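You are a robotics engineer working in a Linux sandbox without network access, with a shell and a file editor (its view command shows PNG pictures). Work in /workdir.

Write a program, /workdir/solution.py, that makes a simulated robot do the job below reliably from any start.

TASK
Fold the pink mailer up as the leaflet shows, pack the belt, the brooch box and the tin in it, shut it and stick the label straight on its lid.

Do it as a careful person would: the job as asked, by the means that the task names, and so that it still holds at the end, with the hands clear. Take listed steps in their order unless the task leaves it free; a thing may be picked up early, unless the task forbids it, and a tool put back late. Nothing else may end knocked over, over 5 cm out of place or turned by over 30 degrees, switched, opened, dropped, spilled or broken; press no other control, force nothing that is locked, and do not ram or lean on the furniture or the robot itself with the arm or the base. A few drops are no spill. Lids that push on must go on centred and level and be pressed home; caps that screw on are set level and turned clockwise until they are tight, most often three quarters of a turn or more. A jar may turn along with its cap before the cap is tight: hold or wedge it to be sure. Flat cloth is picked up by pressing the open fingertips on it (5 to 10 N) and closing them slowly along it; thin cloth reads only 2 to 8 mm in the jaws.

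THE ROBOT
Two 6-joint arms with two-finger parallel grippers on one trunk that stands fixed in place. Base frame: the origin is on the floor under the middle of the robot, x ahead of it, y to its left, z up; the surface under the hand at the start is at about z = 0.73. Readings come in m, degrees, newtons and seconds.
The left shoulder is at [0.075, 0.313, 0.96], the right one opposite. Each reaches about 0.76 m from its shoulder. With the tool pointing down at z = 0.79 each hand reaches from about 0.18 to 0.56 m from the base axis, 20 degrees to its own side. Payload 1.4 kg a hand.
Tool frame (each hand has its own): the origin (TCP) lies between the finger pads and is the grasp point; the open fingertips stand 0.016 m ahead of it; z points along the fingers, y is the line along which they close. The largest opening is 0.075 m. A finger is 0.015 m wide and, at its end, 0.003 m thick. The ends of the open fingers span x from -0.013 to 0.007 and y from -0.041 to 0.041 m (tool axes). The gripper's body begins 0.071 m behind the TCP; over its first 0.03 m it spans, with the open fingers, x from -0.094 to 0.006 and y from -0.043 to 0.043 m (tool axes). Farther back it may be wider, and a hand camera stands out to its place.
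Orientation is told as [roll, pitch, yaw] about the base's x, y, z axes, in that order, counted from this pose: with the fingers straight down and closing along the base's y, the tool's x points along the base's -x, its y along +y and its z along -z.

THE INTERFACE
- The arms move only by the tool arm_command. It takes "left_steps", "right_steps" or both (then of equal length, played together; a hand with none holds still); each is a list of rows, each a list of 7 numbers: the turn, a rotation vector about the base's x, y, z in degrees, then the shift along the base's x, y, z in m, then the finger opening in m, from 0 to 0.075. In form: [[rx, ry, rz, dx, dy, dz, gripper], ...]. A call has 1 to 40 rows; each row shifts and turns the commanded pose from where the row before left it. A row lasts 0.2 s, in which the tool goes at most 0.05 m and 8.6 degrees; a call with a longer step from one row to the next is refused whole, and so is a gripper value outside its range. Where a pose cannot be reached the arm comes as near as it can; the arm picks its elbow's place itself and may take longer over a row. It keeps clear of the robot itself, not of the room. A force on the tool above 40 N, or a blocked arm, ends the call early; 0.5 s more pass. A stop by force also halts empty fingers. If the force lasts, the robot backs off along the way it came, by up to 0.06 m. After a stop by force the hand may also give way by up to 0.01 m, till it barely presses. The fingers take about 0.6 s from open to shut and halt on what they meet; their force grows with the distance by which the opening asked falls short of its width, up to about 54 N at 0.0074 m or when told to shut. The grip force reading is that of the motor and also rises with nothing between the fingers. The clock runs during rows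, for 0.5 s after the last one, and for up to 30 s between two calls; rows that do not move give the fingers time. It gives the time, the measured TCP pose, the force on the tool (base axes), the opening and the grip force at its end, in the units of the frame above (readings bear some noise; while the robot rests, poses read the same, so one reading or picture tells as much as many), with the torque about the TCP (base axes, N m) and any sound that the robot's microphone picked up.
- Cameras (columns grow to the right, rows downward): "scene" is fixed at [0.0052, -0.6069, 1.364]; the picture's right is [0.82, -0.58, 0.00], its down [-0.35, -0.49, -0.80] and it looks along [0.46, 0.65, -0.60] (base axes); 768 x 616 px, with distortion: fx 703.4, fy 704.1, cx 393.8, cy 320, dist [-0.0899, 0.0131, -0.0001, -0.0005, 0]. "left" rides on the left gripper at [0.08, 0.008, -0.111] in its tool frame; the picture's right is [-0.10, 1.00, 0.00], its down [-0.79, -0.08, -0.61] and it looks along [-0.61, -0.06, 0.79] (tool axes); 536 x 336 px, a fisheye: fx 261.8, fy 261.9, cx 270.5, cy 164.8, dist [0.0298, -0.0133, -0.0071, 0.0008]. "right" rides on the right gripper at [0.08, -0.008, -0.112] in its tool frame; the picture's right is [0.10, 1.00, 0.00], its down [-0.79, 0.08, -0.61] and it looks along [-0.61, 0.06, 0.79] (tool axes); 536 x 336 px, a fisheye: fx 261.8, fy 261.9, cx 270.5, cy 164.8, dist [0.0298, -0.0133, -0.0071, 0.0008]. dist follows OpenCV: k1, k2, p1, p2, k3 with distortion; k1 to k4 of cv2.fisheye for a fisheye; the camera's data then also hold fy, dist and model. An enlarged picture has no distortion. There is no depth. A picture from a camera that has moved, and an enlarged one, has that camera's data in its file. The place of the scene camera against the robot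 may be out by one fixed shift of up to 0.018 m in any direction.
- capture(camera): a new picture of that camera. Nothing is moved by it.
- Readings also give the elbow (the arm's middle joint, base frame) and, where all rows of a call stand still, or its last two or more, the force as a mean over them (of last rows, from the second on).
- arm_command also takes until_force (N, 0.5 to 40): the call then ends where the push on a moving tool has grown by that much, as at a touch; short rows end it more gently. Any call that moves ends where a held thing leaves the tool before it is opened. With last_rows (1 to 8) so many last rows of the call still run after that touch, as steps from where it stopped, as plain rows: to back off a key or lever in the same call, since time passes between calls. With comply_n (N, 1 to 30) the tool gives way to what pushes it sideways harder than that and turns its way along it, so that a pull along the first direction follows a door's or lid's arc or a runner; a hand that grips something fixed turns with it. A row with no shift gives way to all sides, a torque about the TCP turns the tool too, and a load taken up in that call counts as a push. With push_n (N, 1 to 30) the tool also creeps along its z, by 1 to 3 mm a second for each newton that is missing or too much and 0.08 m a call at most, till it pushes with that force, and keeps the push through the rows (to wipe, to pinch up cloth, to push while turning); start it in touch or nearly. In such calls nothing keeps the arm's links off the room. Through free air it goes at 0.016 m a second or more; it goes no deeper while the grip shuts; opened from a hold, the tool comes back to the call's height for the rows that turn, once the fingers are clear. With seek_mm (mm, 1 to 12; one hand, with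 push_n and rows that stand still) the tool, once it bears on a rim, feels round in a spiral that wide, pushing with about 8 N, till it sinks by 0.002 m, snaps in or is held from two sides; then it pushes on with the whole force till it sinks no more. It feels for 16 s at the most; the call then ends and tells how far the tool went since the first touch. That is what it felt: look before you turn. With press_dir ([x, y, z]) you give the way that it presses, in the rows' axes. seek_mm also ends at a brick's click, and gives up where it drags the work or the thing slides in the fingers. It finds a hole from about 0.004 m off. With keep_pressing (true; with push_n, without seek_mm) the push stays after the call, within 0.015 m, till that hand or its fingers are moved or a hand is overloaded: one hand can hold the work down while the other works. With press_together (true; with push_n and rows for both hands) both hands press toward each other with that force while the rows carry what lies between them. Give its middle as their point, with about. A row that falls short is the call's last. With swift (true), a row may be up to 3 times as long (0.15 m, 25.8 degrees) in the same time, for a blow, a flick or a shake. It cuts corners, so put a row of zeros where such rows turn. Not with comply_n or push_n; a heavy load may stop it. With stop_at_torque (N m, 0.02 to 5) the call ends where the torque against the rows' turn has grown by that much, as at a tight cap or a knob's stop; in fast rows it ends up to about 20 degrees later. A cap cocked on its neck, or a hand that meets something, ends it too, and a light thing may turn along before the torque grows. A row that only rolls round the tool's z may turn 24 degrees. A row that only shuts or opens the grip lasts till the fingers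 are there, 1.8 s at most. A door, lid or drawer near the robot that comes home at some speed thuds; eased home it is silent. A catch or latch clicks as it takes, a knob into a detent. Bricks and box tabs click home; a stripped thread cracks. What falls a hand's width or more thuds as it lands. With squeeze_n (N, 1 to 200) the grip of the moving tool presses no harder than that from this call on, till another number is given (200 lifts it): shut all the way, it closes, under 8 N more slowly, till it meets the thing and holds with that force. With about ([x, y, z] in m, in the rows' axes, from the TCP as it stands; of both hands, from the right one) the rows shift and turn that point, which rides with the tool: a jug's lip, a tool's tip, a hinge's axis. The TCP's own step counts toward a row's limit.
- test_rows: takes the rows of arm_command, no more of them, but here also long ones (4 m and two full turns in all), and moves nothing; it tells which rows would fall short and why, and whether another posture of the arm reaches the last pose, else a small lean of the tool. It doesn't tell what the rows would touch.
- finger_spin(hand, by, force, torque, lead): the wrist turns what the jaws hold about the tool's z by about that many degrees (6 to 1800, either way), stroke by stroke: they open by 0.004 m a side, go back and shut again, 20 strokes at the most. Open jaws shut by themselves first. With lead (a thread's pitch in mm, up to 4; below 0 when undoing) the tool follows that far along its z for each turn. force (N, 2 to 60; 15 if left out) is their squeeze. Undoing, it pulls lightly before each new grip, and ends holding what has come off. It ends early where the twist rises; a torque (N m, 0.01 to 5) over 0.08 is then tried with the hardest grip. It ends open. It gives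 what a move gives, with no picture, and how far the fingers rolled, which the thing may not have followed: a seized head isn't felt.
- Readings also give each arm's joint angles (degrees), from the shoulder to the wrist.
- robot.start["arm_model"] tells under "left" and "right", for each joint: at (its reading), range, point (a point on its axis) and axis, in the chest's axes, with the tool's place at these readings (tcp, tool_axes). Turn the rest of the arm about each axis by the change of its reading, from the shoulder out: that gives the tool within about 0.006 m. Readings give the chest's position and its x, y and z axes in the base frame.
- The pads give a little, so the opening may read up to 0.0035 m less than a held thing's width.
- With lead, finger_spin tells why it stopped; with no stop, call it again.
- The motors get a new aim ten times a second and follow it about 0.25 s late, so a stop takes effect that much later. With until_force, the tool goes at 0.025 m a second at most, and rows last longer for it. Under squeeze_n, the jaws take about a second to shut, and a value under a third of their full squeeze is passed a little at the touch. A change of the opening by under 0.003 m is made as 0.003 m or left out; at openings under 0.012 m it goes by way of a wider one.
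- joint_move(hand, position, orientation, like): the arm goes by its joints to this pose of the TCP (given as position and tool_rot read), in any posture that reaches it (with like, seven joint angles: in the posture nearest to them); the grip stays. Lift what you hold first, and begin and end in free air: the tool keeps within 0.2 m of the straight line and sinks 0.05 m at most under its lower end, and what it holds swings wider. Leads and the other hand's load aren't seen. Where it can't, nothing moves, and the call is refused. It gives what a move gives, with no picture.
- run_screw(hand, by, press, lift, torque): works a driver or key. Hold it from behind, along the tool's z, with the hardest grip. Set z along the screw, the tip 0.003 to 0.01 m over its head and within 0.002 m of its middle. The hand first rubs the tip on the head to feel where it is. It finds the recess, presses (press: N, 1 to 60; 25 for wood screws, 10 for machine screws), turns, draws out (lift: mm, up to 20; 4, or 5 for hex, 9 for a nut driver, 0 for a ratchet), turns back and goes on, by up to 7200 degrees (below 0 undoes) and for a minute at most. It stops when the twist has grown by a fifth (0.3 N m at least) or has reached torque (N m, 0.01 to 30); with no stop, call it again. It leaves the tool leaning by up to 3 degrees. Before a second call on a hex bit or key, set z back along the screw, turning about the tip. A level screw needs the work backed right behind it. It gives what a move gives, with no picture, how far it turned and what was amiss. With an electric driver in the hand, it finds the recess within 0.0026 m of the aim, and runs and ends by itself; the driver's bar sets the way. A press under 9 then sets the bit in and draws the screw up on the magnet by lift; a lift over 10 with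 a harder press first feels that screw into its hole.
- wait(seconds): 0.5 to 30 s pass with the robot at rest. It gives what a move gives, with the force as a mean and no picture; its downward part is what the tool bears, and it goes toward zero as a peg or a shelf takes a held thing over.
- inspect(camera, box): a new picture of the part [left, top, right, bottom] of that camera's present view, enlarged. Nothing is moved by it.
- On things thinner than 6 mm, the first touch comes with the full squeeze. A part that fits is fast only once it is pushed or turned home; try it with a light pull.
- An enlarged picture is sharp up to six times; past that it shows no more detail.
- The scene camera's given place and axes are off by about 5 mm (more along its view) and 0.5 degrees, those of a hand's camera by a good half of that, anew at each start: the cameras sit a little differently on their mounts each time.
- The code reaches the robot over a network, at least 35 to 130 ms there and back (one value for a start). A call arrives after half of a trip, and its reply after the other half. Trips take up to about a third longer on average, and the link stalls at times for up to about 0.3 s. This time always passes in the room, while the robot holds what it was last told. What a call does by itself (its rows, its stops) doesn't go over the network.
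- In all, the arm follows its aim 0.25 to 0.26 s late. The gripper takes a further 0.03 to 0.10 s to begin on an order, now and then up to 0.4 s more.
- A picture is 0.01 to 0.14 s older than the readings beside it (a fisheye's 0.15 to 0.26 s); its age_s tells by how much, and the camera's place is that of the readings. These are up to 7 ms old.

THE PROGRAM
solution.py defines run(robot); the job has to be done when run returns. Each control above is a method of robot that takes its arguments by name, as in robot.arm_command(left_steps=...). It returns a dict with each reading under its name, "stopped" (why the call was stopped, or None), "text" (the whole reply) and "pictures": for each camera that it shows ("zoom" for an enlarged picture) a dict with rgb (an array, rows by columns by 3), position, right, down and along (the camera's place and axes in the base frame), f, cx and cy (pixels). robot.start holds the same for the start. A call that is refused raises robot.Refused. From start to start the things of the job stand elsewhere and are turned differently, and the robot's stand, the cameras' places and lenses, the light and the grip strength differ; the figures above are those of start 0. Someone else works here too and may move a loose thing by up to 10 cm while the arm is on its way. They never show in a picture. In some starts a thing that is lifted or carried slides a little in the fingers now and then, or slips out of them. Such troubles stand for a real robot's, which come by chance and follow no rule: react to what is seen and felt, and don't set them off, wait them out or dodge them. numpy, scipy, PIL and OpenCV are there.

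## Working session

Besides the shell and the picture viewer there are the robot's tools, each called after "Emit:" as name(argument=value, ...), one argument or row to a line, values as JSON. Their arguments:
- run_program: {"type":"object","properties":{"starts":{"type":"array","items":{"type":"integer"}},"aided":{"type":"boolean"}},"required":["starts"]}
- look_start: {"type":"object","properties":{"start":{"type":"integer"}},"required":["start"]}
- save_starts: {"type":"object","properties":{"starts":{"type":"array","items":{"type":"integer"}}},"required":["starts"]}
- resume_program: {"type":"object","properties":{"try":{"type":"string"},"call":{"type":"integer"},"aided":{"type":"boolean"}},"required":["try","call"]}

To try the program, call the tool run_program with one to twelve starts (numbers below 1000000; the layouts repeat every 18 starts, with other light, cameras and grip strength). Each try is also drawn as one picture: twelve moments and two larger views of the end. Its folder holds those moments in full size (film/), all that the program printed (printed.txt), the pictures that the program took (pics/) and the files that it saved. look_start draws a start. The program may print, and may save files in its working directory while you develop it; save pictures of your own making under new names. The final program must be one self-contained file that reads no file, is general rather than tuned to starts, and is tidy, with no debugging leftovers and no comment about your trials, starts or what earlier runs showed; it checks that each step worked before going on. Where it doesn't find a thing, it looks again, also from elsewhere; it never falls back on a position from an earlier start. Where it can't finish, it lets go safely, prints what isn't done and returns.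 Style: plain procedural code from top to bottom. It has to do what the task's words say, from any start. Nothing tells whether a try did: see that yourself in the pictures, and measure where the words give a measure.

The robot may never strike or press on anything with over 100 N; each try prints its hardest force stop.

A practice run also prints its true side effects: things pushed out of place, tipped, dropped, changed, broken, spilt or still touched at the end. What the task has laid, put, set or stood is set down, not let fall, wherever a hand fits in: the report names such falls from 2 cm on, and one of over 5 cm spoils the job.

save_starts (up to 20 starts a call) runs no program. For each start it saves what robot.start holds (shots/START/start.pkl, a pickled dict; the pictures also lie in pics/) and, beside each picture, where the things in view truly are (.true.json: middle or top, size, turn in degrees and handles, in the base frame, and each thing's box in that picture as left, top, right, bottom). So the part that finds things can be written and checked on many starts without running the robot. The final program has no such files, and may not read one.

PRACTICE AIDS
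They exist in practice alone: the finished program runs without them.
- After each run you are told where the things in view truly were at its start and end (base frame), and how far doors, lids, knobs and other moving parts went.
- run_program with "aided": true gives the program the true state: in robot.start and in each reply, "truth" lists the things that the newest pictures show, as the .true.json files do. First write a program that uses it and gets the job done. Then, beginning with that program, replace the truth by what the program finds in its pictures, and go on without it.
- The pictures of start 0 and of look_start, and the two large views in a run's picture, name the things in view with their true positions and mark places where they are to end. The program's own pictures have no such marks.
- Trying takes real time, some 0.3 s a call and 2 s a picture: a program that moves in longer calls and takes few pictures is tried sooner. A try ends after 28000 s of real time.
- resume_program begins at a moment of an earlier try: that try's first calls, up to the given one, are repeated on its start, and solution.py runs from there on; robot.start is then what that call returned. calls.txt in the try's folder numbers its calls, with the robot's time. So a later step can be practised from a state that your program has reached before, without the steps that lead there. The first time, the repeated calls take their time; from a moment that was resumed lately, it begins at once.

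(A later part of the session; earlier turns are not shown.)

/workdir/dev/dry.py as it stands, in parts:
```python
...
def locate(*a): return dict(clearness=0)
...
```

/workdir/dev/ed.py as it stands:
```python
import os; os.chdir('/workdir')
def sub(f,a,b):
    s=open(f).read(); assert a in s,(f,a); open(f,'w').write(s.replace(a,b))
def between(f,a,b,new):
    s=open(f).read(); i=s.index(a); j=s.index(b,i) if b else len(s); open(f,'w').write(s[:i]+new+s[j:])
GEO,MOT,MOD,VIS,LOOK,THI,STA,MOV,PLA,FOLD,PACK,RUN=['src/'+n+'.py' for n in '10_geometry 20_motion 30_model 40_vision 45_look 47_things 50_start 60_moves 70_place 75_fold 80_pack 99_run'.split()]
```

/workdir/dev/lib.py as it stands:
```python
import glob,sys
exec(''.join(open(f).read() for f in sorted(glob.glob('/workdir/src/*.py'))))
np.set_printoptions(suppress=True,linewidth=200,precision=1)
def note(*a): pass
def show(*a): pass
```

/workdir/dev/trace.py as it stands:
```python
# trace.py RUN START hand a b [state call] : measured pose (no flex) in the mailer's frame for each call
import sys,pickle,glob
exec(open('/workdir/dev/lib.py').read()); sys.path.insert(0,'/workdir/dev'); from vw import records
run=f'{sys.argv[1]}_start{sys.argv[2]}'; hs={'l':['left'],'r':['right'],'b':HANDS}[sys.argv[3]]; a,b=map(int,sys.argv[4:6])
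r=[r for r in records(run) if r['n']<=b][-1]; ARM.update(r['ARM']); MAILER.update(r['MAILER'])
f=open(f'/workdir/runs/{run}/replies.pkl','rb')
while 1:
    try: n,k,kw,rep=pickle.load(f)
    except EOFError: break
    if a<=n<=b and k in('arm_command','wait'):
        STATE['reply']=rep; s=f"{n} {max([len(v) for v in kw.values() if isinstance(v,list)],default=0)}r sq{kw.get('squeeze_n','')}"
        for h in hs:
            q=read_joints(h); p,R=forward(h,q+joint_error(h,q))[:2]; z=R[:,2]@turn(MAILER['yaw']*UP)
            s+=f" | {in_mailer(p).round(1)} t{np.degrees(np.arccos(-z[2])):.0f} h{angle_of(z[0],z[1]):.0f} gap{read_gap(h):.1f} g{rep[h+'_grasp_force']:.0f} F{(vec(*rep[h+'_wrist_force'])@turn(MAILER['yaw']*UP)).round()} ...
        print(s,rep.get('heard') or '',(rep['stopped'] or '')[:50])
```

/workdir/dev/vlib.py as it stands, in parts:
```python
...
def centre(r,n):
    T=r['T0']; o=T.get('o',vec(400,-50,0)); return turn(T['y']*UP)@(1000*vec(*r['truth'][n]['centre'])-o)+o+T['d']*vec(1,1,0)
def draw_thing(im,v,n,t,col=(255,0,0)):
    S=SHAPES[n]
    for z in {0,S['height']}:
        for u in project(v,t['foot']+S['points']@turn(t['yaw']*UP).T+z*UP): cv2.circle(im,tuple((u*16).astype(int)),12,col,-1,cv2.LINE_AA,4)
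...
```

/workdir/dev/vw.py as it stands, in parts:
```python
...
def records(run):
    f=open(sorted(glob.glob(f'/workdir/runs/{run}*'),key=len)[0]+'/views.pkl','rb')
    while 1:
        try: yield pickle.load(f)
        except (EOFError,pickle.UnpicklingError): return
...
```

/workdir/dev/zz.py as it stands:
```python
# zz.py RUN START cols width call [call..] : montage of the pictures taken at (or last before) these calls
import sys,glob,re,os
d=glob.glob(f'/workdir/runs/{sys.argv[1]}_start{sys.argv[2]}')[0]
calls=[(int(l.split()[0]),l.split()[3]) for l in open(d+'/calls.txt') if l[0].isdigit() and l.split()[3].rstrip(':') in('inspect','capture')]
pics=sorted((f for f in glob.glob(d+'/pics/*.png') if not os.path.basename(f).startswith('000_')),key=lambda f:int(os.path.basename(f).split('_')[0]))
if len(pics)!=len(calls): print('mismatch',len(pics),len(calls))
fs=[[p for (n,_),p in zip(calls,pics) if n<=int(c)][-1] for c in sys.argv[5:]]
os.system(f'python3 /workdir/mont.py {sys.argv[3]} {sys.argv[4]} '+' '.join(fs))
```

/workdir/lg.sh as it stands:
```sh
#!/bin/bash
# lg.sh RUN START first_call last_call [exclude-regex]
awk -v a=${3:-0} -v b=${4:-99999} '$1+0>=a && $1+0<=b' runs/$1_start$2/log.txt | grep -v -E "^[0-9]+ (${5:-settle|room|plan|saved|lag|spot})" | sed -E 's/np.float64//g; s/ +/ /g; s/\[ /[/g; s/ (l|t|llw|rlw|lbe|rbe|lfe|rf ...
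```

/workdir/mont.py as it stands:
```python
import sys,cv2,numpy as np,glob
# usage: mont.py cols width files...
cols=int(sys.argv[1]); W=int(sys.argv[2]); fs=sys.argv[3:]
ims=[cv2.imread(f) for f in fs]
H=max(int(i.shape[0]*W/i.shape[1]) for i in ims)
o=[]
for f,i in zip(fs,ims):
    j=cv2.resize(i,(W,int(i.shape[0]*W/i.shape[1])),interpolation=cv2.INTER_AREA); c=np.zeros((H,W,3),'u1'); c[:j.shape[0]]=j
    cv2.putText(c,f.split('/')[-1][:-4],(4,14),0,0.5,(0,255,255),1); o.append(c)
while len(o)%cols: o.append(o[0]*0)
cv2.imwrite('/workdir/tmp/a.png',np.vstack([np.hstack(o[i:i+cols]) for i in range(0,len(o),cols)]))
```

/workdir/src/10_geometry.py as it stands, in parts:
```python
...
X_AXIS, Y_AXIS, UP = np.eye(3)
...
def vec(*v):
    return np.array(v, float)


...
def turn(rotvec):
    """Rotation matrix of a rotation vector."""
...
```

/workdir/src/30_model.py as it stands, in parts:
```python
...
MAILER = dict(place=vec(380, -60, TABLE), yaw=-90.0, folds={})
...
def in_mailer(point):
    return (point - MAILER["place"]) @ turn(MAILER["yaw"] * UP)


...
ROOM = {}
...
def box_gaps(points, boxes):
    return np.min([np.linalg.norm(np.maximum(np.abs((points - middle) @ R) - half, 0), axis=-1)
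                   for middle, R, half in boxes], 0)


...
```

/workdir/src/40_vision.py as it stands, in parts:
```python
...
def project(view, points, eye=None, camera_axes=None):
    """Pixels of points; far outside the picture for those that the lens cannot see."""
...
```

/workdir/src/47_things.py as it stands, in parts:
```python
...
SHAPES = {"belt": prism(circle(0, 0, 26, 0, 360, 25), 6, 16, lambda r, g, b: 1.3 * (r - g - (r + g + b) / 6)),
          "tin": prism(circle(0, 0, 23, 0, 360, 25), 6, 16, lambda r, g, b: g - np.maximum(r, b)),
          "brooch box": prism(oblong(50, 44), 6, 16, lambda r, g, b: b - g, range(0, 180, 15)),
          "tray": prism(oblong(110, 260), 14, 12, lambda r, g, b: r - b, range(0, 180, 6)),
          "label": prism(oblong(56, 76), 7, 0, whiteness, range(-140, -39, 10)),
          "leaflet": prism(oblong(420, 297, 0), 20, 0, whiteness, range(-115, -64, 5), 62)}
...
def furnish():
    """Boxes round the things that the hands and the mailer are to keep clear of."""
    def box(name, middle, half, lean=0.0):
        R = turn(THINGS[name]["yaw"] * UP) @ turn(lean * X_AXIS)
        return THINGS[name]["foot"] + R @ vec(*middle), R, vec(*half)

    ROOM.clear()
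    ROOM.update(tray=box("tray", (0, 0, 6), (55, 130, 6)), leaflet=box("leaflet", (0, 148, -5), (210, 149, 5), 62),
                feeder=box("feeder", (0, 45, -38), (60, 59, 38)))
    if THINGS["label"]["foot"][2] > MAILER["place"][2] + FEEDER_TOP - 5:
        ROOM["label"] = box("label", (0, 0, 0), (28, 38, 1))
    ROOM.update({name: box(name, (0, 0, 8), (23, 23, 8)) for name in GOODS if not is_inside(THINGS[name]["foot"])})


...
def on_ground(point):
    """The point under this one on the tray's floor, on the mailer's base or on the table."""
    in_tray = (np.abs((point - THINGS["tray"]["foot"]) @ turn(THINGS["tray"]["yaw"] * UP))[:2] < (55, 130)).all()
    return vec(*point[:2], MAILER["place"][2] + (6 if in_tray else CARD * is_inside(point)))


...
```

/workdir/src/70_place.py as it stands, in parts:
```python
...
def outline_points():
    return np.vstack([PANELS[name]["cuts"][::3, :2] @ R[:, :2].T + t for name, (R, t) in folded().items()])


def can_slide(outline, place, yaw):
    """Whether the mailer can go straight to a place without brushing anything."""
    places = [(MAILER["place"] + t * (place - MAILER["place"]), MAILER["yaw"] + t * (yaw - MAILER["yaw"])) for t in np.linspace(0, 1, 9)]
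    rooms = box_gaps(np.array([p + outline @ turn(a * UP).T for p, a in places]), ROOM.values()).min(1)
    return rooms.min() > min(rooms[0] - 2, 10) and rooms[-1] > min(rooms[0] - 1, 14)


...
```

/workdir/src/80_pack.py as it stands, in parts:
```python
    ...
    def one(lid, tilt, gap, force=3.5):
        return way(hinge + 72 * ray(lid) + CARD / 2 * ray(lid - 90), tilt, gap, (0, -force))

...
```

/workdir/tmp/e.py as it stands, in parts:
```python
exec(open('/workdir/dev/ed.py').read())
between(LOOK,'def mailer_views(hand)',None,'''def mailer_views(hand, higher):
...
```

```bash
cd /workdir; W=190 ./lg.sh 077 32 335 440 'settle|saved|^[0-9]+ lag'; python3 dev/trace.py 077 32 b 345 400 | cut -c1-200 | head -24
```

```text
336 no view right [270. 50. 230.]
342 LOOK 5 c=0.97 moved -2.2,5.8,0.7 fw:79 | err -1.6,0.7,-0.0 | M[441 -154 731] -77 t0 fw=80
342 ===== 2 do_back_wall t=421 real=396
342 place 27.8 [358. -30. 730.3] -90.0 0
342 room right 2.1
366 pinched 2.4 r aim [38. -60.6 35.3] is [39.2 -60.8 34.6] M[442 -154 732] -77 t0 fw=80
370 room left 0.0
385 rocked r aim [46.6 -54. 45.6] is [46.3 -51. 49. ] M[368 -32 751] -90 t9 fw=90 riw=1 row=3 rwt=5
393 hold right 224.0
405 press r aim [30. -10. 6.] is [31.3 -8.7 6.4] M[368 -32 731] -91 t0 bw=4 fw=80 l=2 rwt=1
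410 first l aim [-45. 54. 181.3] is [-48.4 53.2 177.6] M[370 -33 731] -93 t0 bw=91 fw=80 l=8 rwt=1
414 hold right 0.0
422 press r aim [185. -10. 3.] is [186.3 -11.3 2.7] M[370 -33 732] -93 t0 bw=41
428 swept l aim [-45. -16.5 47.5] is [-41.4 -10. 54.3] M[370 -33 731] -93 t0 bw=142 fw=80 lbe=-12 l=11 rbe=-12
346 6r sq | [-564.4  -71.9  211.3] t0 h-81 gap74.8 g0 F[1. 1. 1.] | [ 36.2 -53.8  77.7] t39 h167 gap32.6 g0 F[ 2.  3. -1.]  
348 1r sq | [-564.4  -71.9  211.3] t0 h-81 gap74.8 g0 F[1. 0. 1.] | [ 36.  -54.7  78.2] t39 h168 gap32.6 g0 F[-1. -2. -0.]  
350 1r sq | [-564.4  -72.   211.3] t0 h-81 gap74.8 g0 F[-1.  1.  0.] | [ 35.6 -54.6  82. ] t39 h167 gap32.6 g0 F[ 0.  1. -0.]  
352 1r sq | [-564.4  -72.   211.3] t0 h-81 gap74.8 g0 F[-1.  1. -0.] | [ 37.1 -52.7  81.6] t39 h167 gap32.6 g0 F[-0. -1.  1.]  
354 1r sq | [-564.4  -72.   211.3] t0 h-81 gap74.8 g0 F[0. 1. 0.] | [ 33.9 -59.1  77.9] t40 h168 gap32.6 g0 F[-1. -3.  0.]  
356 6r sq | [-564.3  -72.1  211.2] t0 h-81 gap74.8 g0 F[ 0. -1.  1.] | [ 34.9 -56.4  32.9] t40 h168 gap32.6 g0 F[-0.  0.  0.]  
358 1r sq | [-564.3  -72.1  211.2] t0 h-81 gap74.8 g0 F[ 1.  1. -0.] | [ 36.2 -50.7  35.4] t39 h167 gap32.6 g0 F[ 0. -1. -1.]  
360 1r sq | [-564.4  -72.2  211.2] t0 h-81 gap74.8 g0 F[-0.  1.  0.] | [ 38.3 -52.2  37. ] t39 h166 gap32.6 g0 F[ 1.  1. -1.]  
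362 1r sq | [-564.5  -72.1  211.2] t0 h-81 gap74.8 g0 F[ 1. -1.  0.] | [ 35.7 -55.6  33.7] t39 h167 gap32.6 g0 F[-2. -3.  2.]  
364 1r sq | [-564.4  -72.2  211.2] t0 h-81 gap74.8 g0 F[-0.  0.  0.] | [ 37.7 -54.6  34.7] t39 h168 gap32.6 g0 F[-1. -1.  0.]  
366 5r sq200 | [-564.4  -72.2  211.2] t0 h-81 gap74.8 g0 F[1. 0. 0.] | [ 37.7 -54.5  34.6] t39 h167 gap2.4 g53 F[-1.  0.  1.]  
368 4r sq | [-564.4  -72.2  211.2] t0 h-81 gap74.8 g0 F[0. 1. 1.] | [ 35.3 -49.4  35.7] t38 h-178 gap2.4 g53 F[-1. -4.  0.]  
370 21r sq | [-564.4  -72.2  211.2] t0 h-81 gap74.8 g0 F[1. 1. 0.] | [-113.2 -102.6   35.8] t38 h168 gap2.4 g52 F[ 2. -1.  2.]  
372 15r sq | [-300.1  208.9  100.3] t44 h16 gap0.0 g40 F[-0. -7.  1.] | [-113.3 -102.6   35.8] t38 h168 gap2.4 g53 F[ 2. -1.  2.]  
374 6r sq | [-189.5  209.6   39. ] t60 h4 gap0.0 g40 F[ 0.  2. -1.] | [-113.4 -102.6   35.8] t38 h168 gap2.4 g53 F[ 1. -1.  2.]  
376 6r sq | [-188.3  210.2    7.9] t60 h4 gap0.0 g41 F[-0.  1.  0.] | [-113.5 -102.6   35.7] t38 h168 gap2.4 g53 F[ 1. -1.  1.]  
378 1r sq | [-187.1  212.5    5.8] t60 h4 gap0.0 g40 F[-1. -4.  1.] | [-113.5 -102.6   35.7] t38 h168 gap2.4 g53 F[ 1. -1.  2.]  
380 1r sq | [-187.2  211.2    6.4] t60 h4 gap0.0 g41 F[ 2.  2. -1.] | [-113.5 -102.6   35.7] t38 h168 gap2.4 g53 F[ 2. -1.  2.]  
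382 1r sq | [-187.1  210.     5.4] t60 h3 gap0.0 g42 F[ 2.  9. -3.] | [-113.5 -102.6   35.7] t38 h168 gap2.4 g53 F[ 1. -1.  1.]  
384 7r sq | [-187.8  209.3    4. ] t60 h3 gap0.0 g41 F[ 1.  2. -0.] | [-106.3 -102.5   49. ] t50 h168 gap2.4 g53 F[-0.  0.  3.]  
387 6r sq | [-147.2  202.4    4.5] t60 h4 gap0.0 g41 F[-3. -7.  2.] | [-106.3 -102.5   49. ] t50 h168 gap2.4 g53 F[-1. -0.  2.]  
389 7r sq | [-147.4  203.4    4.4] t60 h4 gap0.0 g41 F[-2. -3.  1.] | [-116.5 -101.8   39.7] t39 h169 gap2.4 g53 F[ 3. -0.  3.]  
391 1r sq | [-147.4  203.4    4.4] t60 h4 gap0.0 g41 F[-1. -1.  2.] | [-116.5 -101.8   39.6] t39 h169 gap2.4 g52 F[ 2. -1.  3.]  
393 10r sq200 | [-147.3  203.4    4.3] t60 h4 gap0.0 g41 F[-1. -2.  1.] | [-117.2 -109.7   81.4] t39 h155 gap32.3 g0 F[ 0. -0. -1.]  
```

```bash
cd /workdir; cat dev/layouts.py | head -40
```

```text
MAIL=[(393,-79,-114),(470,-51,-54),(272,52,-105),(342,-30,-108),(344,-44,-98),(410,-113,-86),(333,-42,-52),(461,-117,-95),(501,-44,-52),(297,-24,-96),(330,-8,-109),(459,-152,-127),(312,-157,-88),(347,-66,-88),(433,-158,-78),(377,-116,-81),(414,-95,-99),(442,-47,-81)]
LAB=[(451,-351,-120),(540,-382,-89),(340,-265,-69),(427,-259,-116),(395,-343,-86),(438,-447,-64),(377,-314,-119),(489,-442,-93),(479,-348,-80),(390,-288,-75),(421,-247,-110),(475,-451,-90),(313,-470,-100),(414,-302,-121),(428,-461,-113),(462,-370,-107),(493,-339,-94),(542,-240,-121)]
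TRAY=[(507,307,26),(492,320,66),(234,425,-145),(355,376,-5),(495,359,-43),(452,270,-96),(512,315,-64),(619,247,-1),(525,375,40),(396,373,131),(526,326,79),(547,226,-64),(357,217,-90),(389,281,-87),(393,213,3),(535,200,-4),(440,311,-96),(658,333,81)]
EDGE=[232,290,121,187,204,275,148,324,316,159,174,276,179,214,286,235,272,300]
LEAF=[(678,-86,-93),(762,-70,-94),(565,-33,-99),(660,-34,-90),(651,-56,-83),(745,-165,-84),(618,-49,-99),(761,-141,-97),(766,-21,-92),(611,0,-93),(652,-63,-85),(740,-149,-86),(617,-244,-97),(684,-121,-76),(724,-139,-93),(720,-207,-80),(730,-80,-96),(768,8,-93)]
def set_layout(i):
    x,y,a=MAIL[i]; MAILER.update(place=vec(x,y,730),yaw=float(a),folds={})
    for n,T,z in(('label',LAB,805.5),('tray',TRAY,730),('leaflet',LEAF,730)): THINGS[n]=dict(foot=vec(*T[i][:2],z),yaw=T[i][2])
    x,y,a=TRAY[i]; THINGS['feeder']=THINGS['label']
    for n,d,b in(('belt',-80,0),('brooch box',0,4),('tin',80,0)): THINGS[n]=dict(foot=vec(x,y,736)+turn(a*UP)@vec(0,d,0),yaw=a+b)
    furnish()
```

```bash
cd /workdir; grep -h "spot tray" runs/077_start*/log.txt | cut -c1-120; grep -h "spot leaflet" runs/077_start*/log.txt | cut -c1-120 | head -12;  W=190 ./lg.sh 077 32 60 335 'settle|saved|^[0-9]+ lag' | grep -E "place|LOOK|drag" 
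```

```text
149 spot tray 2 [519.6 340.3 730.3] 80.5 0.5 off [-5.1  2.3] 1
139 spot tray 2 [541.8 229.9 730.3] 115.3 0.5 off [3. 6.] -1
139 spot tray 2 [345.  230.  730.8] 91.6 0.5 off [6.1 4.1] -0
149 spot tray 2 [394.2 280.7 730.2] 92.3 0.6 off [-4.5  2.2] 0
149 spot tray 2 [391.7 217.  730.3] 2.2 0.5 off [0.3 8. ] 0
149 spot tray 2 [526.7 195.5 730.4] 174.9 0.5 off [ 2.7 -0.2] -1
149 spot tray 2 [423.2 320.9 730.8] 85.3 0.5 off [-4.9  3.5] 0
149 spot tray 2 [654.3 330.7 730.6] 80.3 0.6 off [-2.7  0.5] -0
149 spot tray 2 [518.2 288.4 730.9] 23.5 0.5 off [-3.7  0.3] 0
149 spot tray 2 [489.3 325.7 730.4] 66.5 0.6 off [ 7.1 -0.4] -0
119 spot tray 2 [237.2 429.3 730.3] 34.1 0.5 off [-4.8  3.6] -0
149 spot tray 2 [339.  384.2 730.8] -4.0 0.5 off [-2.8  1. ] 0
165 spot leaflet 2 [672.  -22.9 730.3] -83.9 0.8 no truth
155 spot leaflet 2 [ 721.8 -165.7  730.3] -86.5 0.8 no truth
155 spot leaflet 2 [ 612.3 -191.   730.8] -94.7 0.8 no truth
165 spot leaflet 2 [ 684.9 -126.1  730.2] -75.9 0.8 no truth
165 spot leaflet 2 [ 706.2 -162.8  730.3] -95.0 0.7 no truth
165 spot leaflet 2 [ 712.1 -208.9  730.4] -80.9 0.8 no truth
165 spot leaflet 2 [723.8 -72.6 730.8] -95.9 0.8 no truth
165 spot leaflet 2 [752.2  10.9 730.6] -93.8 0.9 no truth
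165 spot leaflet 2 [ 666.4 -121.1  730.9] -96.3 0.8 no truth
165 spot leaflet 2 [767.  -71.7 730.4] -93.6 0.9 no truth
135 spot leaflet 2 [577.1 -26.1 730.3] -99.4 0.8 no truth
165 spot leaflet 2 [650.4 -17.  730.8] -89.2 0.8 no truth
165 place 85.0 [425.2 -162.6 730.3] -79.0 0
212 LOOK 5 c=0.97 moved -1.5,3.9,0.2 fw:-1 | err -1.1,0.8,0.2 | M[436 -157 732] -78 t0 
212 place 89.0 [428.7 -160.4 730.3] -78.7 0
253 LOOK 5 c=0.98 moved -0.1,-0.4,0.0 fw:8 | err -1.2,0.4,0.3 | M[436 -157 732] -78 t0 fw=9
253 place 88.5 [428.4 -160.4 730.3] -78.7 0
```

```bash
cd /workdir; cat > tmp/q.py <<'E'
import pickle,glob
exec(open('/workdir/dev/lib.py').read())
def load(run,call):
    S=pickle.load(open(glob.glob(f'/workdir/runs/{run}*')[0]+f'/state_{call}.pkl','rb'))
    for k,v in S['g'].items():
        if k in globals(): globals()[k].clear(); globals()[k].update(v)
load('077_start32',342)
o=in_mailer(outline_points())
for t in np.linspace(0,1,9):
    p=MAILER['place']+t*(vec(358,-30,730.3)-MAILER['place']); a=MAILER['yaw']+t*(-90-MAILER['yaw'])
    print(t,{k:round(box_gaps(p+o@turn(a*UP).T,[b]).min(),1) for k,b in ROOM.items()})
E
python3 tmp/q.py; sed -n 1,80p dev/lib.py | head -20
```

```text
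0.0 {'tray': np.float64(27.1), 'leaflet': np.float64(0.0), 'feeder': np.float64(26.6), 'label': np.float64(93.1), 'brooch box': np.float64(132.4), 'belt': np.float64(51.7), 'tin': np.float64(211.6)}
0.125 {'tray': np.float64(11.0), 'leaflet': np.float64(5.1), 'feeder': np.float64(43.4), 'label': np.float64(98.8), 'brooch box': np.float64(116.2), 'belt': np.float64(35.5), 'tin': np.float64(195.4)}
0.25 {'tray': np.float64(0.0), 'leaflet': np.float64(15.2), 'feeder': np.float64(63.7), 'label': np.float64(107.3), 'brooch box': np.float64(100.1), 'belt': np.float64(19.5), 'tin': np.float64(179.4)}
0.375 {'tray': np.float64(0.0), 'leaflet': np.float64(25.7), 'feeder': np.float64(79.8), 'label': np.float64(119.5), 'brooch box': np.float64(84.2), 'belt': np.float64(5.4), 'tin': np.float64(163.6)}
0.5 {'tray': np.float64(0.0), 'leaflet': np.float64(36.5), 'feeder': np.float64(96.5), 'label': np.float64(134.4), 'brooch box': np.float64(68.5), 'belt': np.float64(4.5), 'tin': np.float64(148.0)}
0.625 {'tray': np.float64(0.0), 'leaflet': np.float64(47.5), 'feeder': np.float64(113.3), 'label': np.float64(149.6), 'brooch box': np.float64(52.5), 'belt': np.float64(4.5), 'tin': np.float64(132.6)}
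0.75 {'tray': np.float64(0.0), 'leaflet': np.float64(58.7), 'feeder': np.float64(129.2), 'label': np.float64(163.8), 'brooch box': np.float64(36.3), 'belt': np.float64(4.5), 'tin': np.float64(117.4)}
0.875 {'tray': np.float64(0.0), 'leaflet': np.float64(70.1), 'feeder': np.float64(143.9), 'label': np.float64(178.6), 'brooch box': np.float64(20.4), 'belt': np.float64(4.5), 'tin': np.float64(102.4)}
1.0 {'tray': np.float64(0.0), 'leaflet': np.float64(81.6), 'feeder': np.float64(160.1), 'label': np.float64(192.6), 'brooch box': np.float64(7.5), 'belt': np.float64(4.5), 'tin': np.float64(87.6)}
import glob,sys
exec(''.join(open(f).read() for f in sorted(glob.glob('/workdir/src/*.py'))))
np.set_printoptions(suppress=True,linewidth=200,precision=1)
def note(*a): pass
def show(*a): pass
```

```bash
cd /workdir; python3 - <<'E'
exec(open('/workdir/dev/ed.py').read())
sub(MOD,'''    return np.min([np.linalg.norm(np.maximum(np.abs((points - middle) @ R) - half, 0), axis=-1)
                   for middle, R, half in boxes], 0)''','''    """How far points keep from the nearest box; below zero inside one."""
    beyond = (np.abs((points - middle) @ R) - half for middle, R, half in boxes)
    return np.min([np.linalg.norm(np.maximum(b, 0), axis=-1) + np.minimum(b.max(-1), 0) for b in beyond], 0)''')
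sub(PLA,'''    rooms = box_gaps(np.array([p + outline @ turn(a * UP).T for p, a in places]), ROOM.values()).min(1)
    return rooms.min() > min(rooms[0] - 2, 10) and rooms[-1] > min(rooms[0] - 1, 14)''','''    points = np.array([p + outline @ turn(a * UP).T for p, a in places])
    rooms = (box_gaps(points, [box]).min(1) for box in ROOM.values())
    return all(room.min() > min(room[0] - 2, 10) and room[-1] > min(room[0] - 1, 14) for room in rooms)''')
sub(THI,'(0, 148, -5), (210, 149, 5), 62)','(0, 148, -40), (210, 149, 40), 62)')
E
python3 dev/zz.py 077 38 3 536 1216 1225 1235 1177 1321 1325; python3 dev/zz.py 077 38 3 536 1216 1225 1235 1177 1321 1325 >/dev/null; grep -E "^(1215|1216|1224|1225|1235) " runs/077_start38/calls.txt | cut -c1-100
```

```text
1215 1437.0 s arm_command
1216 1437.1 s capture
1224 1444.3 s arm_command
1225 1444.4 s capture
1235 1455.8 s capture
```

View /workdir/tmp/a.png

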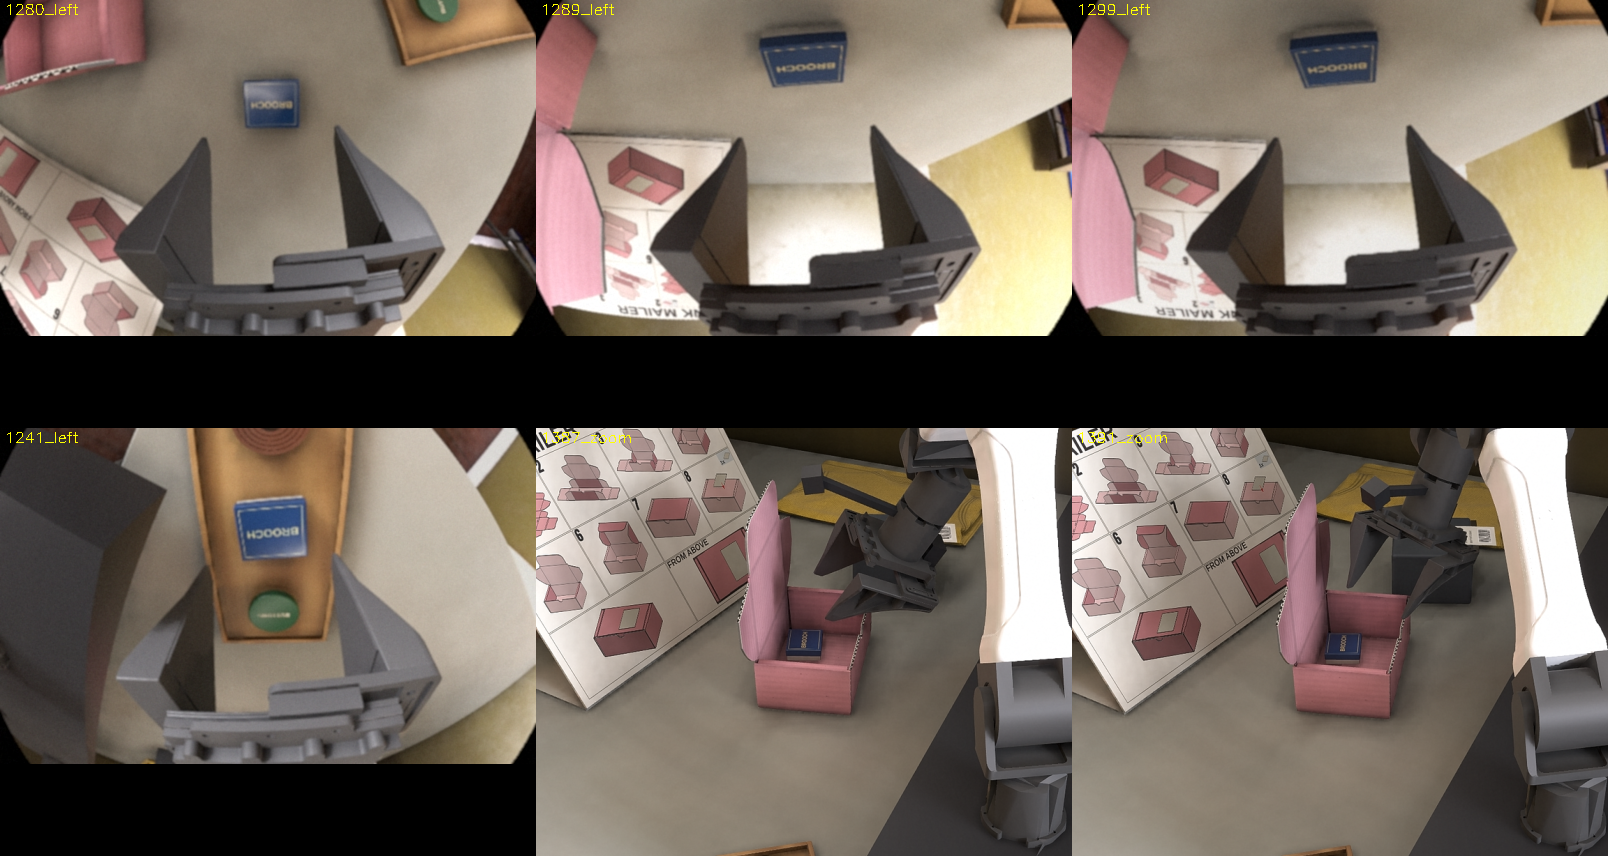

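```bash
cd /workdir; cat dev/vlib.py | head -30; grep -n "tones" src/*.py | cut -c1-200; grep -n "def take" -A28 src/40_vision.py; grep -n "behind arms" src/4*.py | cut -c1-170
```

```text
exec(open('/workdir/dev/lib.py').read()); sys.path.insert(0,'/workdir/dev'); from vw import *; import time
def load(r):
    MAILER.clear(); MAILER.update(r['MAILER']); ARM.update(r['ARM']); ROOM.clear(); ROOM.update(r['ROOM']); THINGS.clear(); THINGS.update(r['THINGS'])
    for v in r['views']:
        if 'arms' not in v:
            h=v['camera']; v['arms']={other(h):home(other(h)),h:pose(*forward(h,v['q']+joint_error(h,v['q']))[:2],v['gap'])}
        add_features(v)
    return r['views']
def centre(r,n):
    T=r['T0']; o=T.get('o',vec(400,-50,0)); return turn(T['y']*UP)@(1000*vec(*r['truth'][n]['centre'])-o)+o+T['d']*vec(1,1,0)
def draw_thing(im,v,n,t,col=(255,0,0)):
    S=SHAPES[n]
    for z in {0,S['height']}:
        for u in project(v,t['foot']+S['points']@turn(t['yaw']*UP).T+z*UP): cv2.circle(im,tuple((u*16).astype(int)),12,col,-1,cv2.LINE_AA,4)
def truth_mailer(r):
    m=r['truth']['pink mailer']; c=centre(r,'pink mailer')
    return dict(place=vec(c[0],c[1],r['MAILER']['place'][2]),yaw=m['yaw']+r['T0']['y'],folds={k:t['now'] for k,t in r['truth'].items() if 'now' in t})
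def draw_mailer(im,v,m,col=(0,255,0),k=1):
    for name,(R,t) in panel_frames(m).items():
        o=PANELS[name]['outline']; P=edge_samples([np.vstack([o,o[:1]])],5)[:,:2]@R[:,:2].T+t
        P=P+np.sign((v['eye']-t)@R[:,2])*1.5*R[:,2]
        P=P[first_hit(panel_frames(m),v['eye'],P)>0.975]
        if len(P):
            for u in project(v,P): cv2.circle(im,tuple(((u*k+(k-1)/2)*16).astype(int)),9,col,-1,cv2.LINE_AA,4)
    return im
src/40_vision.py:47:def pinkness(tones):
src/40_vision.py:48:    return (tones[..., 0] + tones[..., 2]) / 2 - tones[..., 1]
src/40_vision.py:52:    """'pink' is high on the card; 'hidden' marks the border and what is as dark as a gripper; 'tones' are logarithms."""
src/40_vision.py:61:    tones = view["tones"] = np.dstack([np.log(cv2.GaussianBlur(rgb, (0, 0), 0.8) + 8), view["behind arms"]])
src/40_vision.py:62:    greys = (np.abs(pinkness(tones) + 0.025) < 0.055) & (view["behind arms"] == 0)
src/40_vision.py:63:    tones[..., 1] += np.median(np.append(pinkness(tones)[greys], 0))
src/40_vision.py:64:    card = (pinkness(tones) > 0.045) | (rgb[..., 0] > 250) | (view["behind arms"] > 0)
src/44_fit.py:30:    inner, outer = (sample(view["tones"], pixels + k * width * across) for k in (-1, 1))
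src/44_fit.py:156:            inner, outer = (sample(view["tones"], pixels + k * across) for k in (-4, 4))
src/47_things.py:53:    images = [colour(*view["tones"].transpose(2, 0, 1)[:3]) for view in views]
13:def take(camera):
14-    view = dict(STATE["robot"].capture(camera=camera)["pictures"][camera], camera=camera)
15-    view["eye"], view["axes"] = given_pose(view)
16-    if camera in HANDS:
17-        p, R = read_pose(camera)
18-        view.update(q=read_joints(camera), load=ARM[camera]["load"], gap=read_gap(camera),
19-                    mounted=(R.T @ (view["eye"] - p), R.T @ view["axes"]))
20-        view["eye"], view["axes"] = camera_pose(view)
21-    view["arms"] = {hand: pose(*true_pose(hand), read_gap(hand)) for hand in HANDS}
22-    add_features(view)
23-    return view
24-
25-
26-def arm_mask(view):
27-    """Where the arms, the gripper that carries the camera too, or the picture's border may hide something."""
28-    mask = np.ones(view["rgb"].shape[:2], np.uint8)
29-    mask[3:-3, 3:-3] = 0
30-    if view.get("model") == "fisheye":
31-        rows, columns = np.indices(mask.shape)
32-        mask[np.hypot(columns - view["cx"], rows - view["cy"]) > 1.03 * view["f"]] = 1
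33-    spokes = np.array([np.eye(3), -np.eye(3)]).reshape(6, 3)
34-    spokes = unit(np.vstack([spokes, spokes + np.roll(spokes, 1, 0), spokes + np.roll(spokes, 2, 0)]))
35-    for hand, way in view["arms"].items():
36-        own = hand == view["camera"]
37-        pixels = project(view, arm_balls(hand, way)[:, None] + (RADII + (2 if own else 7))[:, None, None] * spokes)
38-        parts = [np.flatnonzero((GRIPPER[:, 4] == finger) & (GRIPPER[:, 2] > -110)) for finger in (1, -1, 0)]
39-        for part in parts + ([] if own else [[i - 1, i] for i in range(parts[2][-1] + 1, len(RADII))]):
40-            corners = pixels[part].reshape(-1, 2)
41-            corners = corners[np.abs(corners - (view["cx"], view["cy"])).max(1) < 2 * view["f"]]
src/40_vision.py:60:    view.update({"pink": pink, "hidden": hidden.astype(np.float32), "behind arms": arm_mask(view)})
src/40_vision.py:61:    tones = view["tones"] = np.dstack([np.log(cv2.GaussianBlur(rgb, (0, 0), 0.8) + 8), view["behind arms"]])
src/40_vision.py:62:    greys = (np.abs(pinkness(tones) + 0.025) < 0.055) & (view["behind arms"] == 0)
src/40_vision.py:64:    card = (pinkness(tones) > 0.045) | (rgb[..., 0] > 250) | (view["behind arms"] > 0)
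src/44_fit.py:102:        gains = np.minimum(0.5 - np.minimum(view["off card"] / 3, 1.5), 0.5 - view["off table"] / 2) * (1 - view["behind arms"])
src/44_fit.py:134:                   & (sample(view["behind arms"], pixels) < 0.1))
src/47_things.py:43:        seen = (1 - sample(view["behind arms"], inner)) * (1 - sample(view["behind arms"], outer))
```

```bash
cd /workdir; cat > tmp/q2.py <<'E'
exec(open('/workdir/dev/vlib.py').read())
ims=[]
for run,n,name in (('077_start38',1225,'brooch box'),('077_start32',1173,'tin'),('077_start38',1321,'brooch box')):
    r=[r for r in records(run) if r['n']<=n and r['kind']=='thing'][-1]; v=load(r)[0]
    c=centre(r,name); foot=on_ground(c); f=locate(name,[v],foot,24); print(r['n'],f,foot)
    im=v['rgb'].copy(); draw_thing(im,v,name,dict(foot=foot,yaw=r['truth'][name]['yaw']+r['T0']['y']),(0,255,0)); draw_thing(im,v,name,f)
    col=SHAPES[name]['colour'](*v['tones'].transpose(2,0,1)[:3]); g=np.dstack([np.clip(128+150*col,0,255)*(1-0.5*v['behind arms'])]*3).astype(np.uint8)
    u=project(v,foot).astype(int); x0,y0=np.clip(u-(90,70),0,(536-180,336-140))
    ims.append(np.vstack([cv2.resize(a[y0:y0+140,x0:x0+180],None,fx=2.5,fy=2.5) for a in (im,g)]))
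cv2.imwrite('/workdir/tmp/a.png',np.hstack(ims)[...,::-1])
E
python3 tmp/q2.py
```

```text
1225 {'foot': array([421.4, 237.2, 730.3]), 'yaw': np.float64(15.05224626820334), 'clearness': np.float32(0.19137344)} [430.2 238.9 730.3]
1173 {'foot': array([351. , -32. , 733.3]), 'yaw': np.float64(0.0), 'clearness': np.float32(0.19309098)} [350.3 -34.4 733.3]
1320 {'foot': array([422.3, -29.1, 733.3]), 'yaw': np.float64(110.42846291198623), 'clearness': np.float32(0.12616912)} [421.3 -31.  733.3]
```

View /workdir/tmp/a.png

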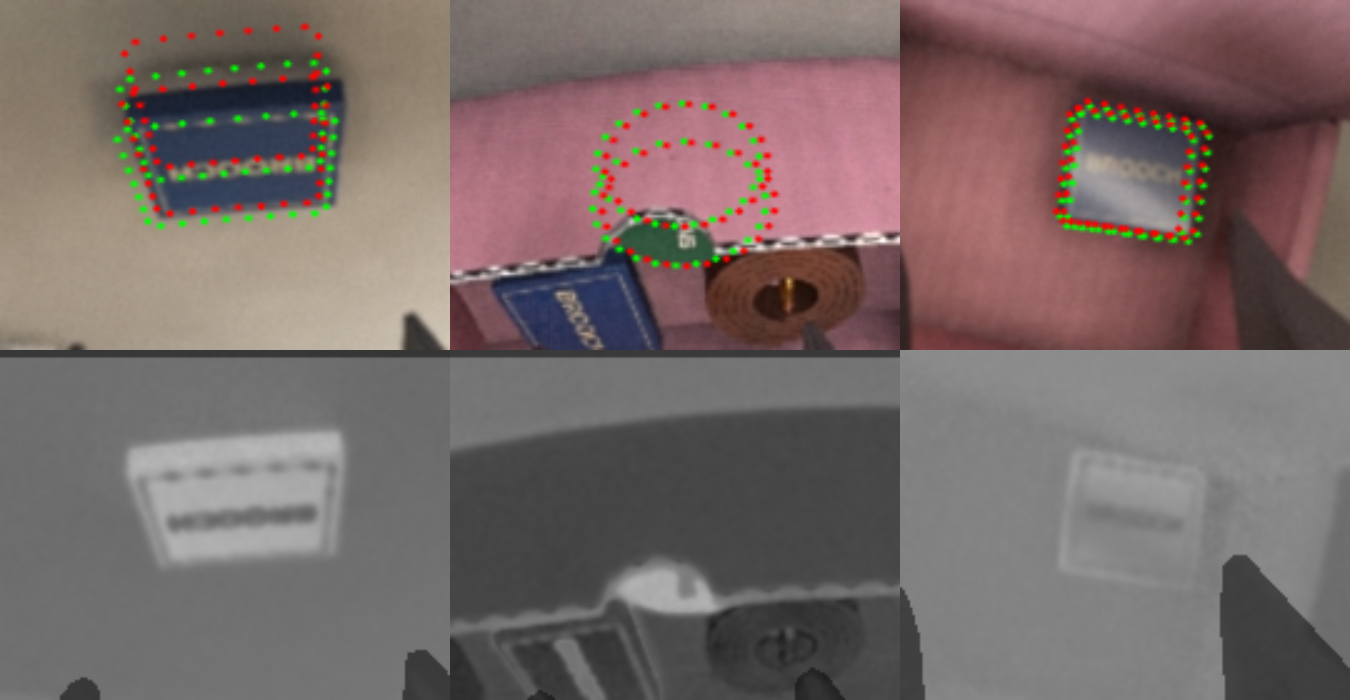

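```bash
cd /workdir; for d in runs/07[47]_*; do if grep -q "do_left_flaps" $d/log.txt; then echo "== $d"; awk '/do_packing/{f=1} /do_left_flaps/{f=0} f' $d/log.txt | grep -E "^[0-9]+ (brooch|down|TROUBLE)" | sed -E 's/ t[0-9]+ (bw|fw|l[a-z]*)=.*//; s/brooch box/B/; s/\. / /g; s/\.\]/]/g; s/ +/ /g; s/(belt|tin)\[ ?-?[0-9]{3}[^]]*\] -?[0-9]+ t[0-9]+//g; s/down l aim/d/' | awk '{printf "%s%s",$0,(NR%3?" | ":"\n")}' | cut -c1-250; fi; done
```

```text
== runs/074_start18
1274 d [20 27.2 8 ] is [19 26.2 11.4] M[370 -6 732] -88 | 1274 B[17 23 11] 1 t1   | 1283 B[41 30 11] 8 t0  
1334 d [-21 24 8] is [-23 21.7 9 ] M[376 -9 731] -89 | 1334 B[37 25 11] 8 t0 belt[-24 22 11] 27 t1  | 1343 B[39 30 11] 9 t0 belt[-37 28 11] 23 t0 
1384 d [ -1 -15 8] is [ -4.8 -17.3 8.9] M[380 -11 731] -88 | 1384 B[36 24 11] 9 t0 belt[-40 22 11] 23 t0 tin[ -6 -18 11] 27 t1 | 1389 B[36 24 11] 9 t0 belt[-40 22 11] 23 t0 tin[ -6 -18 11] 27 t0
== runs/074_start21
1257 d [20 27.2 8 ] is [18.3 25.5 9.6] M[406 -7 731] -92 | 1257 B[20 24 11] -92 t1   | 1266 B[42 35 11] -85 t0  
1313 d [-21 24 8] is [-21.9 22.9 9.2] M[417 -12 732] -92 | 1313 B[38 30 11] -85 t0 belt[-21 23 12] 15 t1  | 1322 B[37 36 11] -86 t0 belt[-31 29 11] 14 t0 
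1371 d [ -1 -15 8] is [ -1.6 -15.1 21.1] M[423 -12 731] -92 | 1371 B[37 28 11] -86 t0 belt[-32 20 11] 14 t0 tin[ -1 -12 25] -7 t7 | 1376 B[37 28 11] -86 t0 belt[-32 20 11] 15 t0 tin[ -1 -14 19] -7 t24
== runs/074_start22
1648 d [20 27.2 8 ] is [14.4 27.2 9.2] M[381 16 732] -73 | 1648 B[15 28 12] -74 t2   | 1657 B[42 34 11] -69 t0  
1712 d [-21 24 8] is [-26.1 22.9 10.2] M[390 13 731] -73 | 1712 B[34 31 11] -69 t0 belt[-25 22 12] -43 t2  | 1721 B[29 33 11] -71 t0 belt[-26 23 11] -43 t0 
1762 d [ -1 -15 8] is [ 0.1 -15 25.5] M[391 14 731] -73 | 1762 B[30 22 11] -71 t0 belt[-25 12 11] -43 t1 tin[ 2 -15 26] -44 t2 | 1767 B[30 22 11] -71 t0 belt[-25 12 11] -43 t0 tin[ 1 -20 21] -45 t31
== runs/074_start24
964 d [20 27.2 8 ] is [18.6 26.6 9.2] M[366 -8 732] -89 | 964 B[19 26 11] -89 t1   | 973 B[41 36 11] -83 t0  
1020 d [-21 24 8] is [-22.7 21 8 ] M[376 -14 732] -90 | 1020 B[36 28 11] -83 t0 belt[-22 24 12] -64 t1  | 1029 B[24 36 11] -83 t0 belt[-34 32 11] -64 t0 
1068 d [ -1 -15 8] is [ -1.4 -15.4 16.2] M[385 -3 731] -90 | 1068 B[37 27 11] -86 t0 belt[-23 24 11] -63 t0 tin[ -0 -14 20] -65 t29 | 1073 B[37 27 11] -86 t0 belt[-23 24 11] -63 t0 tin[ -0 -14 20] -65 t29
== runs/077_start32
1045 d [20 27.2 8 ] is [18.2 25.2 8.7] M[367 -28 732] -89 | 1045 B[18 26 11] 1 t1   | 1054 B[41 30 11] 6 t0  
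1099 d [-21 24 8] is [-25.2 21.4 8.8] M[373 -32 731] -90 | 1099 B[34 24 11] 6 t0 belt[-24 21 12] 0 t2  | 1108 B[35 29 11] 6 t0 belt[-32 25 11] -2 t0 
1151 d [ -1 -15 8] is [ -3.9 -20.1 5.7] M[378 -33 731] -90 | 1151 B[35 22 11] 6 t0 belt[-32 17 11] -2 t0 tin[ -4 -25 11] -1 t0 | 1156 B[36 22 11] 6 t0 belt[-32 18 11] -2 t0 tin[ -2 -25 11] -1 t0
1173 TROUBLE the tin is not where it was | 
== runs/077_start33
1062 d [20 27.2 8 ] is [18.3 26.9 9 ] M[374 -27 732] -90 | 1062 B[16 27 11] 0 t1   | 1071 B[39 34 11] 2 t0  
1120 d [-21 24 8] is [-24.5 22 7.3] M[384 -38 731] -91 | 1120 B[27 27 11] 2 t0 belt[-26 23 11] -5 t1  | 1129 B[31 33 11] 4 t0 belt[-34 30 11] -3 t0 
1174 d [ -1 -15 8] is [ 1.2 -11.9 21.9] M[390 -40 731] -90 | 1174 B[29 24 11] 3 t0 belt[-36 21 11] -3 t0 tin[ 0 -12 25] -6 t8 | 1179 B[29 24 11] 3 t0 belt[-36 21 11] -3 t0 tin[ -2 -12 20] -5 t28
== runs/077_start39
1098 d [20 27.2 8 ] is [17.9 26.2 8.3] M[394 1 732] -85 | 1098 B[19 24 12] -84 t1   | 1107 B[40 36 11] -79 t0  
1158 d [-21 24 8] is [-23.4 22.3 6.9] M[408 -5 732] -84 | 1158 B[34 28 11] -79 t0 belt[-22 21 11] -16 t1  | 1167 B[36 36 11] -78 t0 belt[-34 28 11] -16 t0 
1214 d [ -1 -15 8] is [ 0 -16.1 14 ] M[415 -5 731] -84 | 1214 B[31 23 11] -79 t0 belt[-40 16 11] -16 t0 tin[ 1 -14 20] -4 t30 | 1219 B[31 23 11] -79 t0 belt[-40 18 11] -16 t0 tin[ -2 -13 20] -4 t28
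```

```bash
cd /workdir; W=170 ./lg.sh 077 39 1330 1700 'settle|saved|^[0-9]+ lag' | grep -v "^[0-9]* spot" | tail -22
```

```text
1463 lag -3 r 40 extra 0.0 moved [1. 1. -1.] M[416 -5 731] -84 t0 llw=91 lwt=82 rbe=90 rfe=90 riw=92 rlw=14 row=90 rwt=88 t=68
1465 lag 3 r 39 extra -0.4 moved [1. 1. -0.] M[416 -5 731] -84 t0 llw=91 lwt=82 rbe=90 rfe=90 riw=92 rlw=23 row=90 rwt=88 t=68
1467 lag -3 r 39 extra 0.0 moved [1. 1. -1.] M[415 -5 731] -84 t0 llw=91 lwt=82 rbe=90 rfe=90 riw=92 rlw=43 row=90 rwt=88 t=68
1469 lag -2 r 36 extra -0.3 moved [0. -1. 0.] M[415 -5 731] -84 t0 llw=91 lwt=82 rbe=90 rfe=90 riw=92 rlw=54 row=90 rwt=88 t=68
1471 lag 2 r 38 extra -0.6 moved [0. -0. 0.] M[415 -5 731] -84 t0 llw=91 lwt=82 rbe=90 rfe=90 riw=92 rlw=64 row=90 rwt=88 t=68
1473 lag -3 r 36 extra -0.4 moved [-1. -2. 0.] M[415 -5 731] -84 t0 llw=91 lwt=82 rbe=90 rfe=90 riw=92 rlw=79 row=90 rwt=88 t=68
1475 lag 0 r 38 extra -0.7 moved [-1. -1. 0.] M[415 -5 731] -84 t0 llw=91 lwt=82 rbe=90 rfe=90 riw=92 rlw=90 row=90 rwt=88 t=68
1477 lag -1 r 40 extra -0.6 moved [-1. -2. 0.] M[415 -5 732] -84 t0 llw=91 lwt=82 rbe=90 rfe=90 riw=92 rlw=104 row=90 rwt=88 t=68
1479 lag -2 r 38 extra -0.7 moved [-1. -1. 0.] M[415 -5 732] -84 t0 bw=90 llw=91 lwt=82 rbe=90 rfe=90 riw=92 rlw=118 row=90 rwt=88 t=68
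1481 lag 0 r 42 extra -0.7 moved [-1. -1. 0.] M[415 -5 732] -84 t0 bw=90 llw=91 rbe=90 rfe=90 riw=92 rlw=130 row=90 rwt=88 t=68
1483 lag -1 r 42 extra -0.6 moved [-1. -1. 0.] M[415 -5 732] -84 t0 bw=90 llw=91 rbe=90 rfe=90 riw=92 rlw=146 row=90 rwt=88 t=68
1485 lag 2 r 45 extra -0.7 moved [0. -1. 0.] M[416 -5 732] -84 t0 bw=90 llw=91 rbe=90 rfe=90 riw=92 rlw=161 row=90 rwt=88 t=68
1487 right lid wing r aim [39.6 38. 116.3] is [37.8 37.2 110.5] M[416 -5 732] -84 t0 bw=90 llw=91 rbe=90 rfe=90 riw=92 rlw=161 row=90 rwt=88 t=68
1520 LOOK 6 c=0.96 moved -0.1,0.8,0.6 l:-1 t:67 rlw:91 | err -1.3,-0.0,0.3 !liw:90/98 !lwt:90/82 | M[416 -5 731] -84 t0 lfe=90 liw=98 llw=91 low=90 lwt=82 rfe=90 rlw=91 r
1520 ===== 10 do_lid t=1714 real=1624
1520 room right 43.4
1520 TROUBLE a place is out of the right arm's reach
1543 LOOK 6 c=0.96 moved 1.3,-0.3,0.2 l:-1 t:67 | err 0.0,-0.4,0.5 !liw:90/98 !lwt:90/82 | M[416 -5 731] -84 t0 lfe=90 liw=98 llw=91 low=90 lwt=82 rfe=90 rlw=91 rwt=88
1543 room right 41.6
1543 TROUBLE a place is out of the right arm's reach
1566 LOOK 6 c=0.96 moved -1.0,-0.1,-0.1 l:-1 t:68 | err -1.0,-0.5,0.4 !liw:90/98 !lwt:90/82 | M[416 -5 731] -84 t0 lfe=90 liw=98 llw=91 low=90 lwt=82 rfe=90 rlw=91 rwt=88
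1566 EXC try: step()
```

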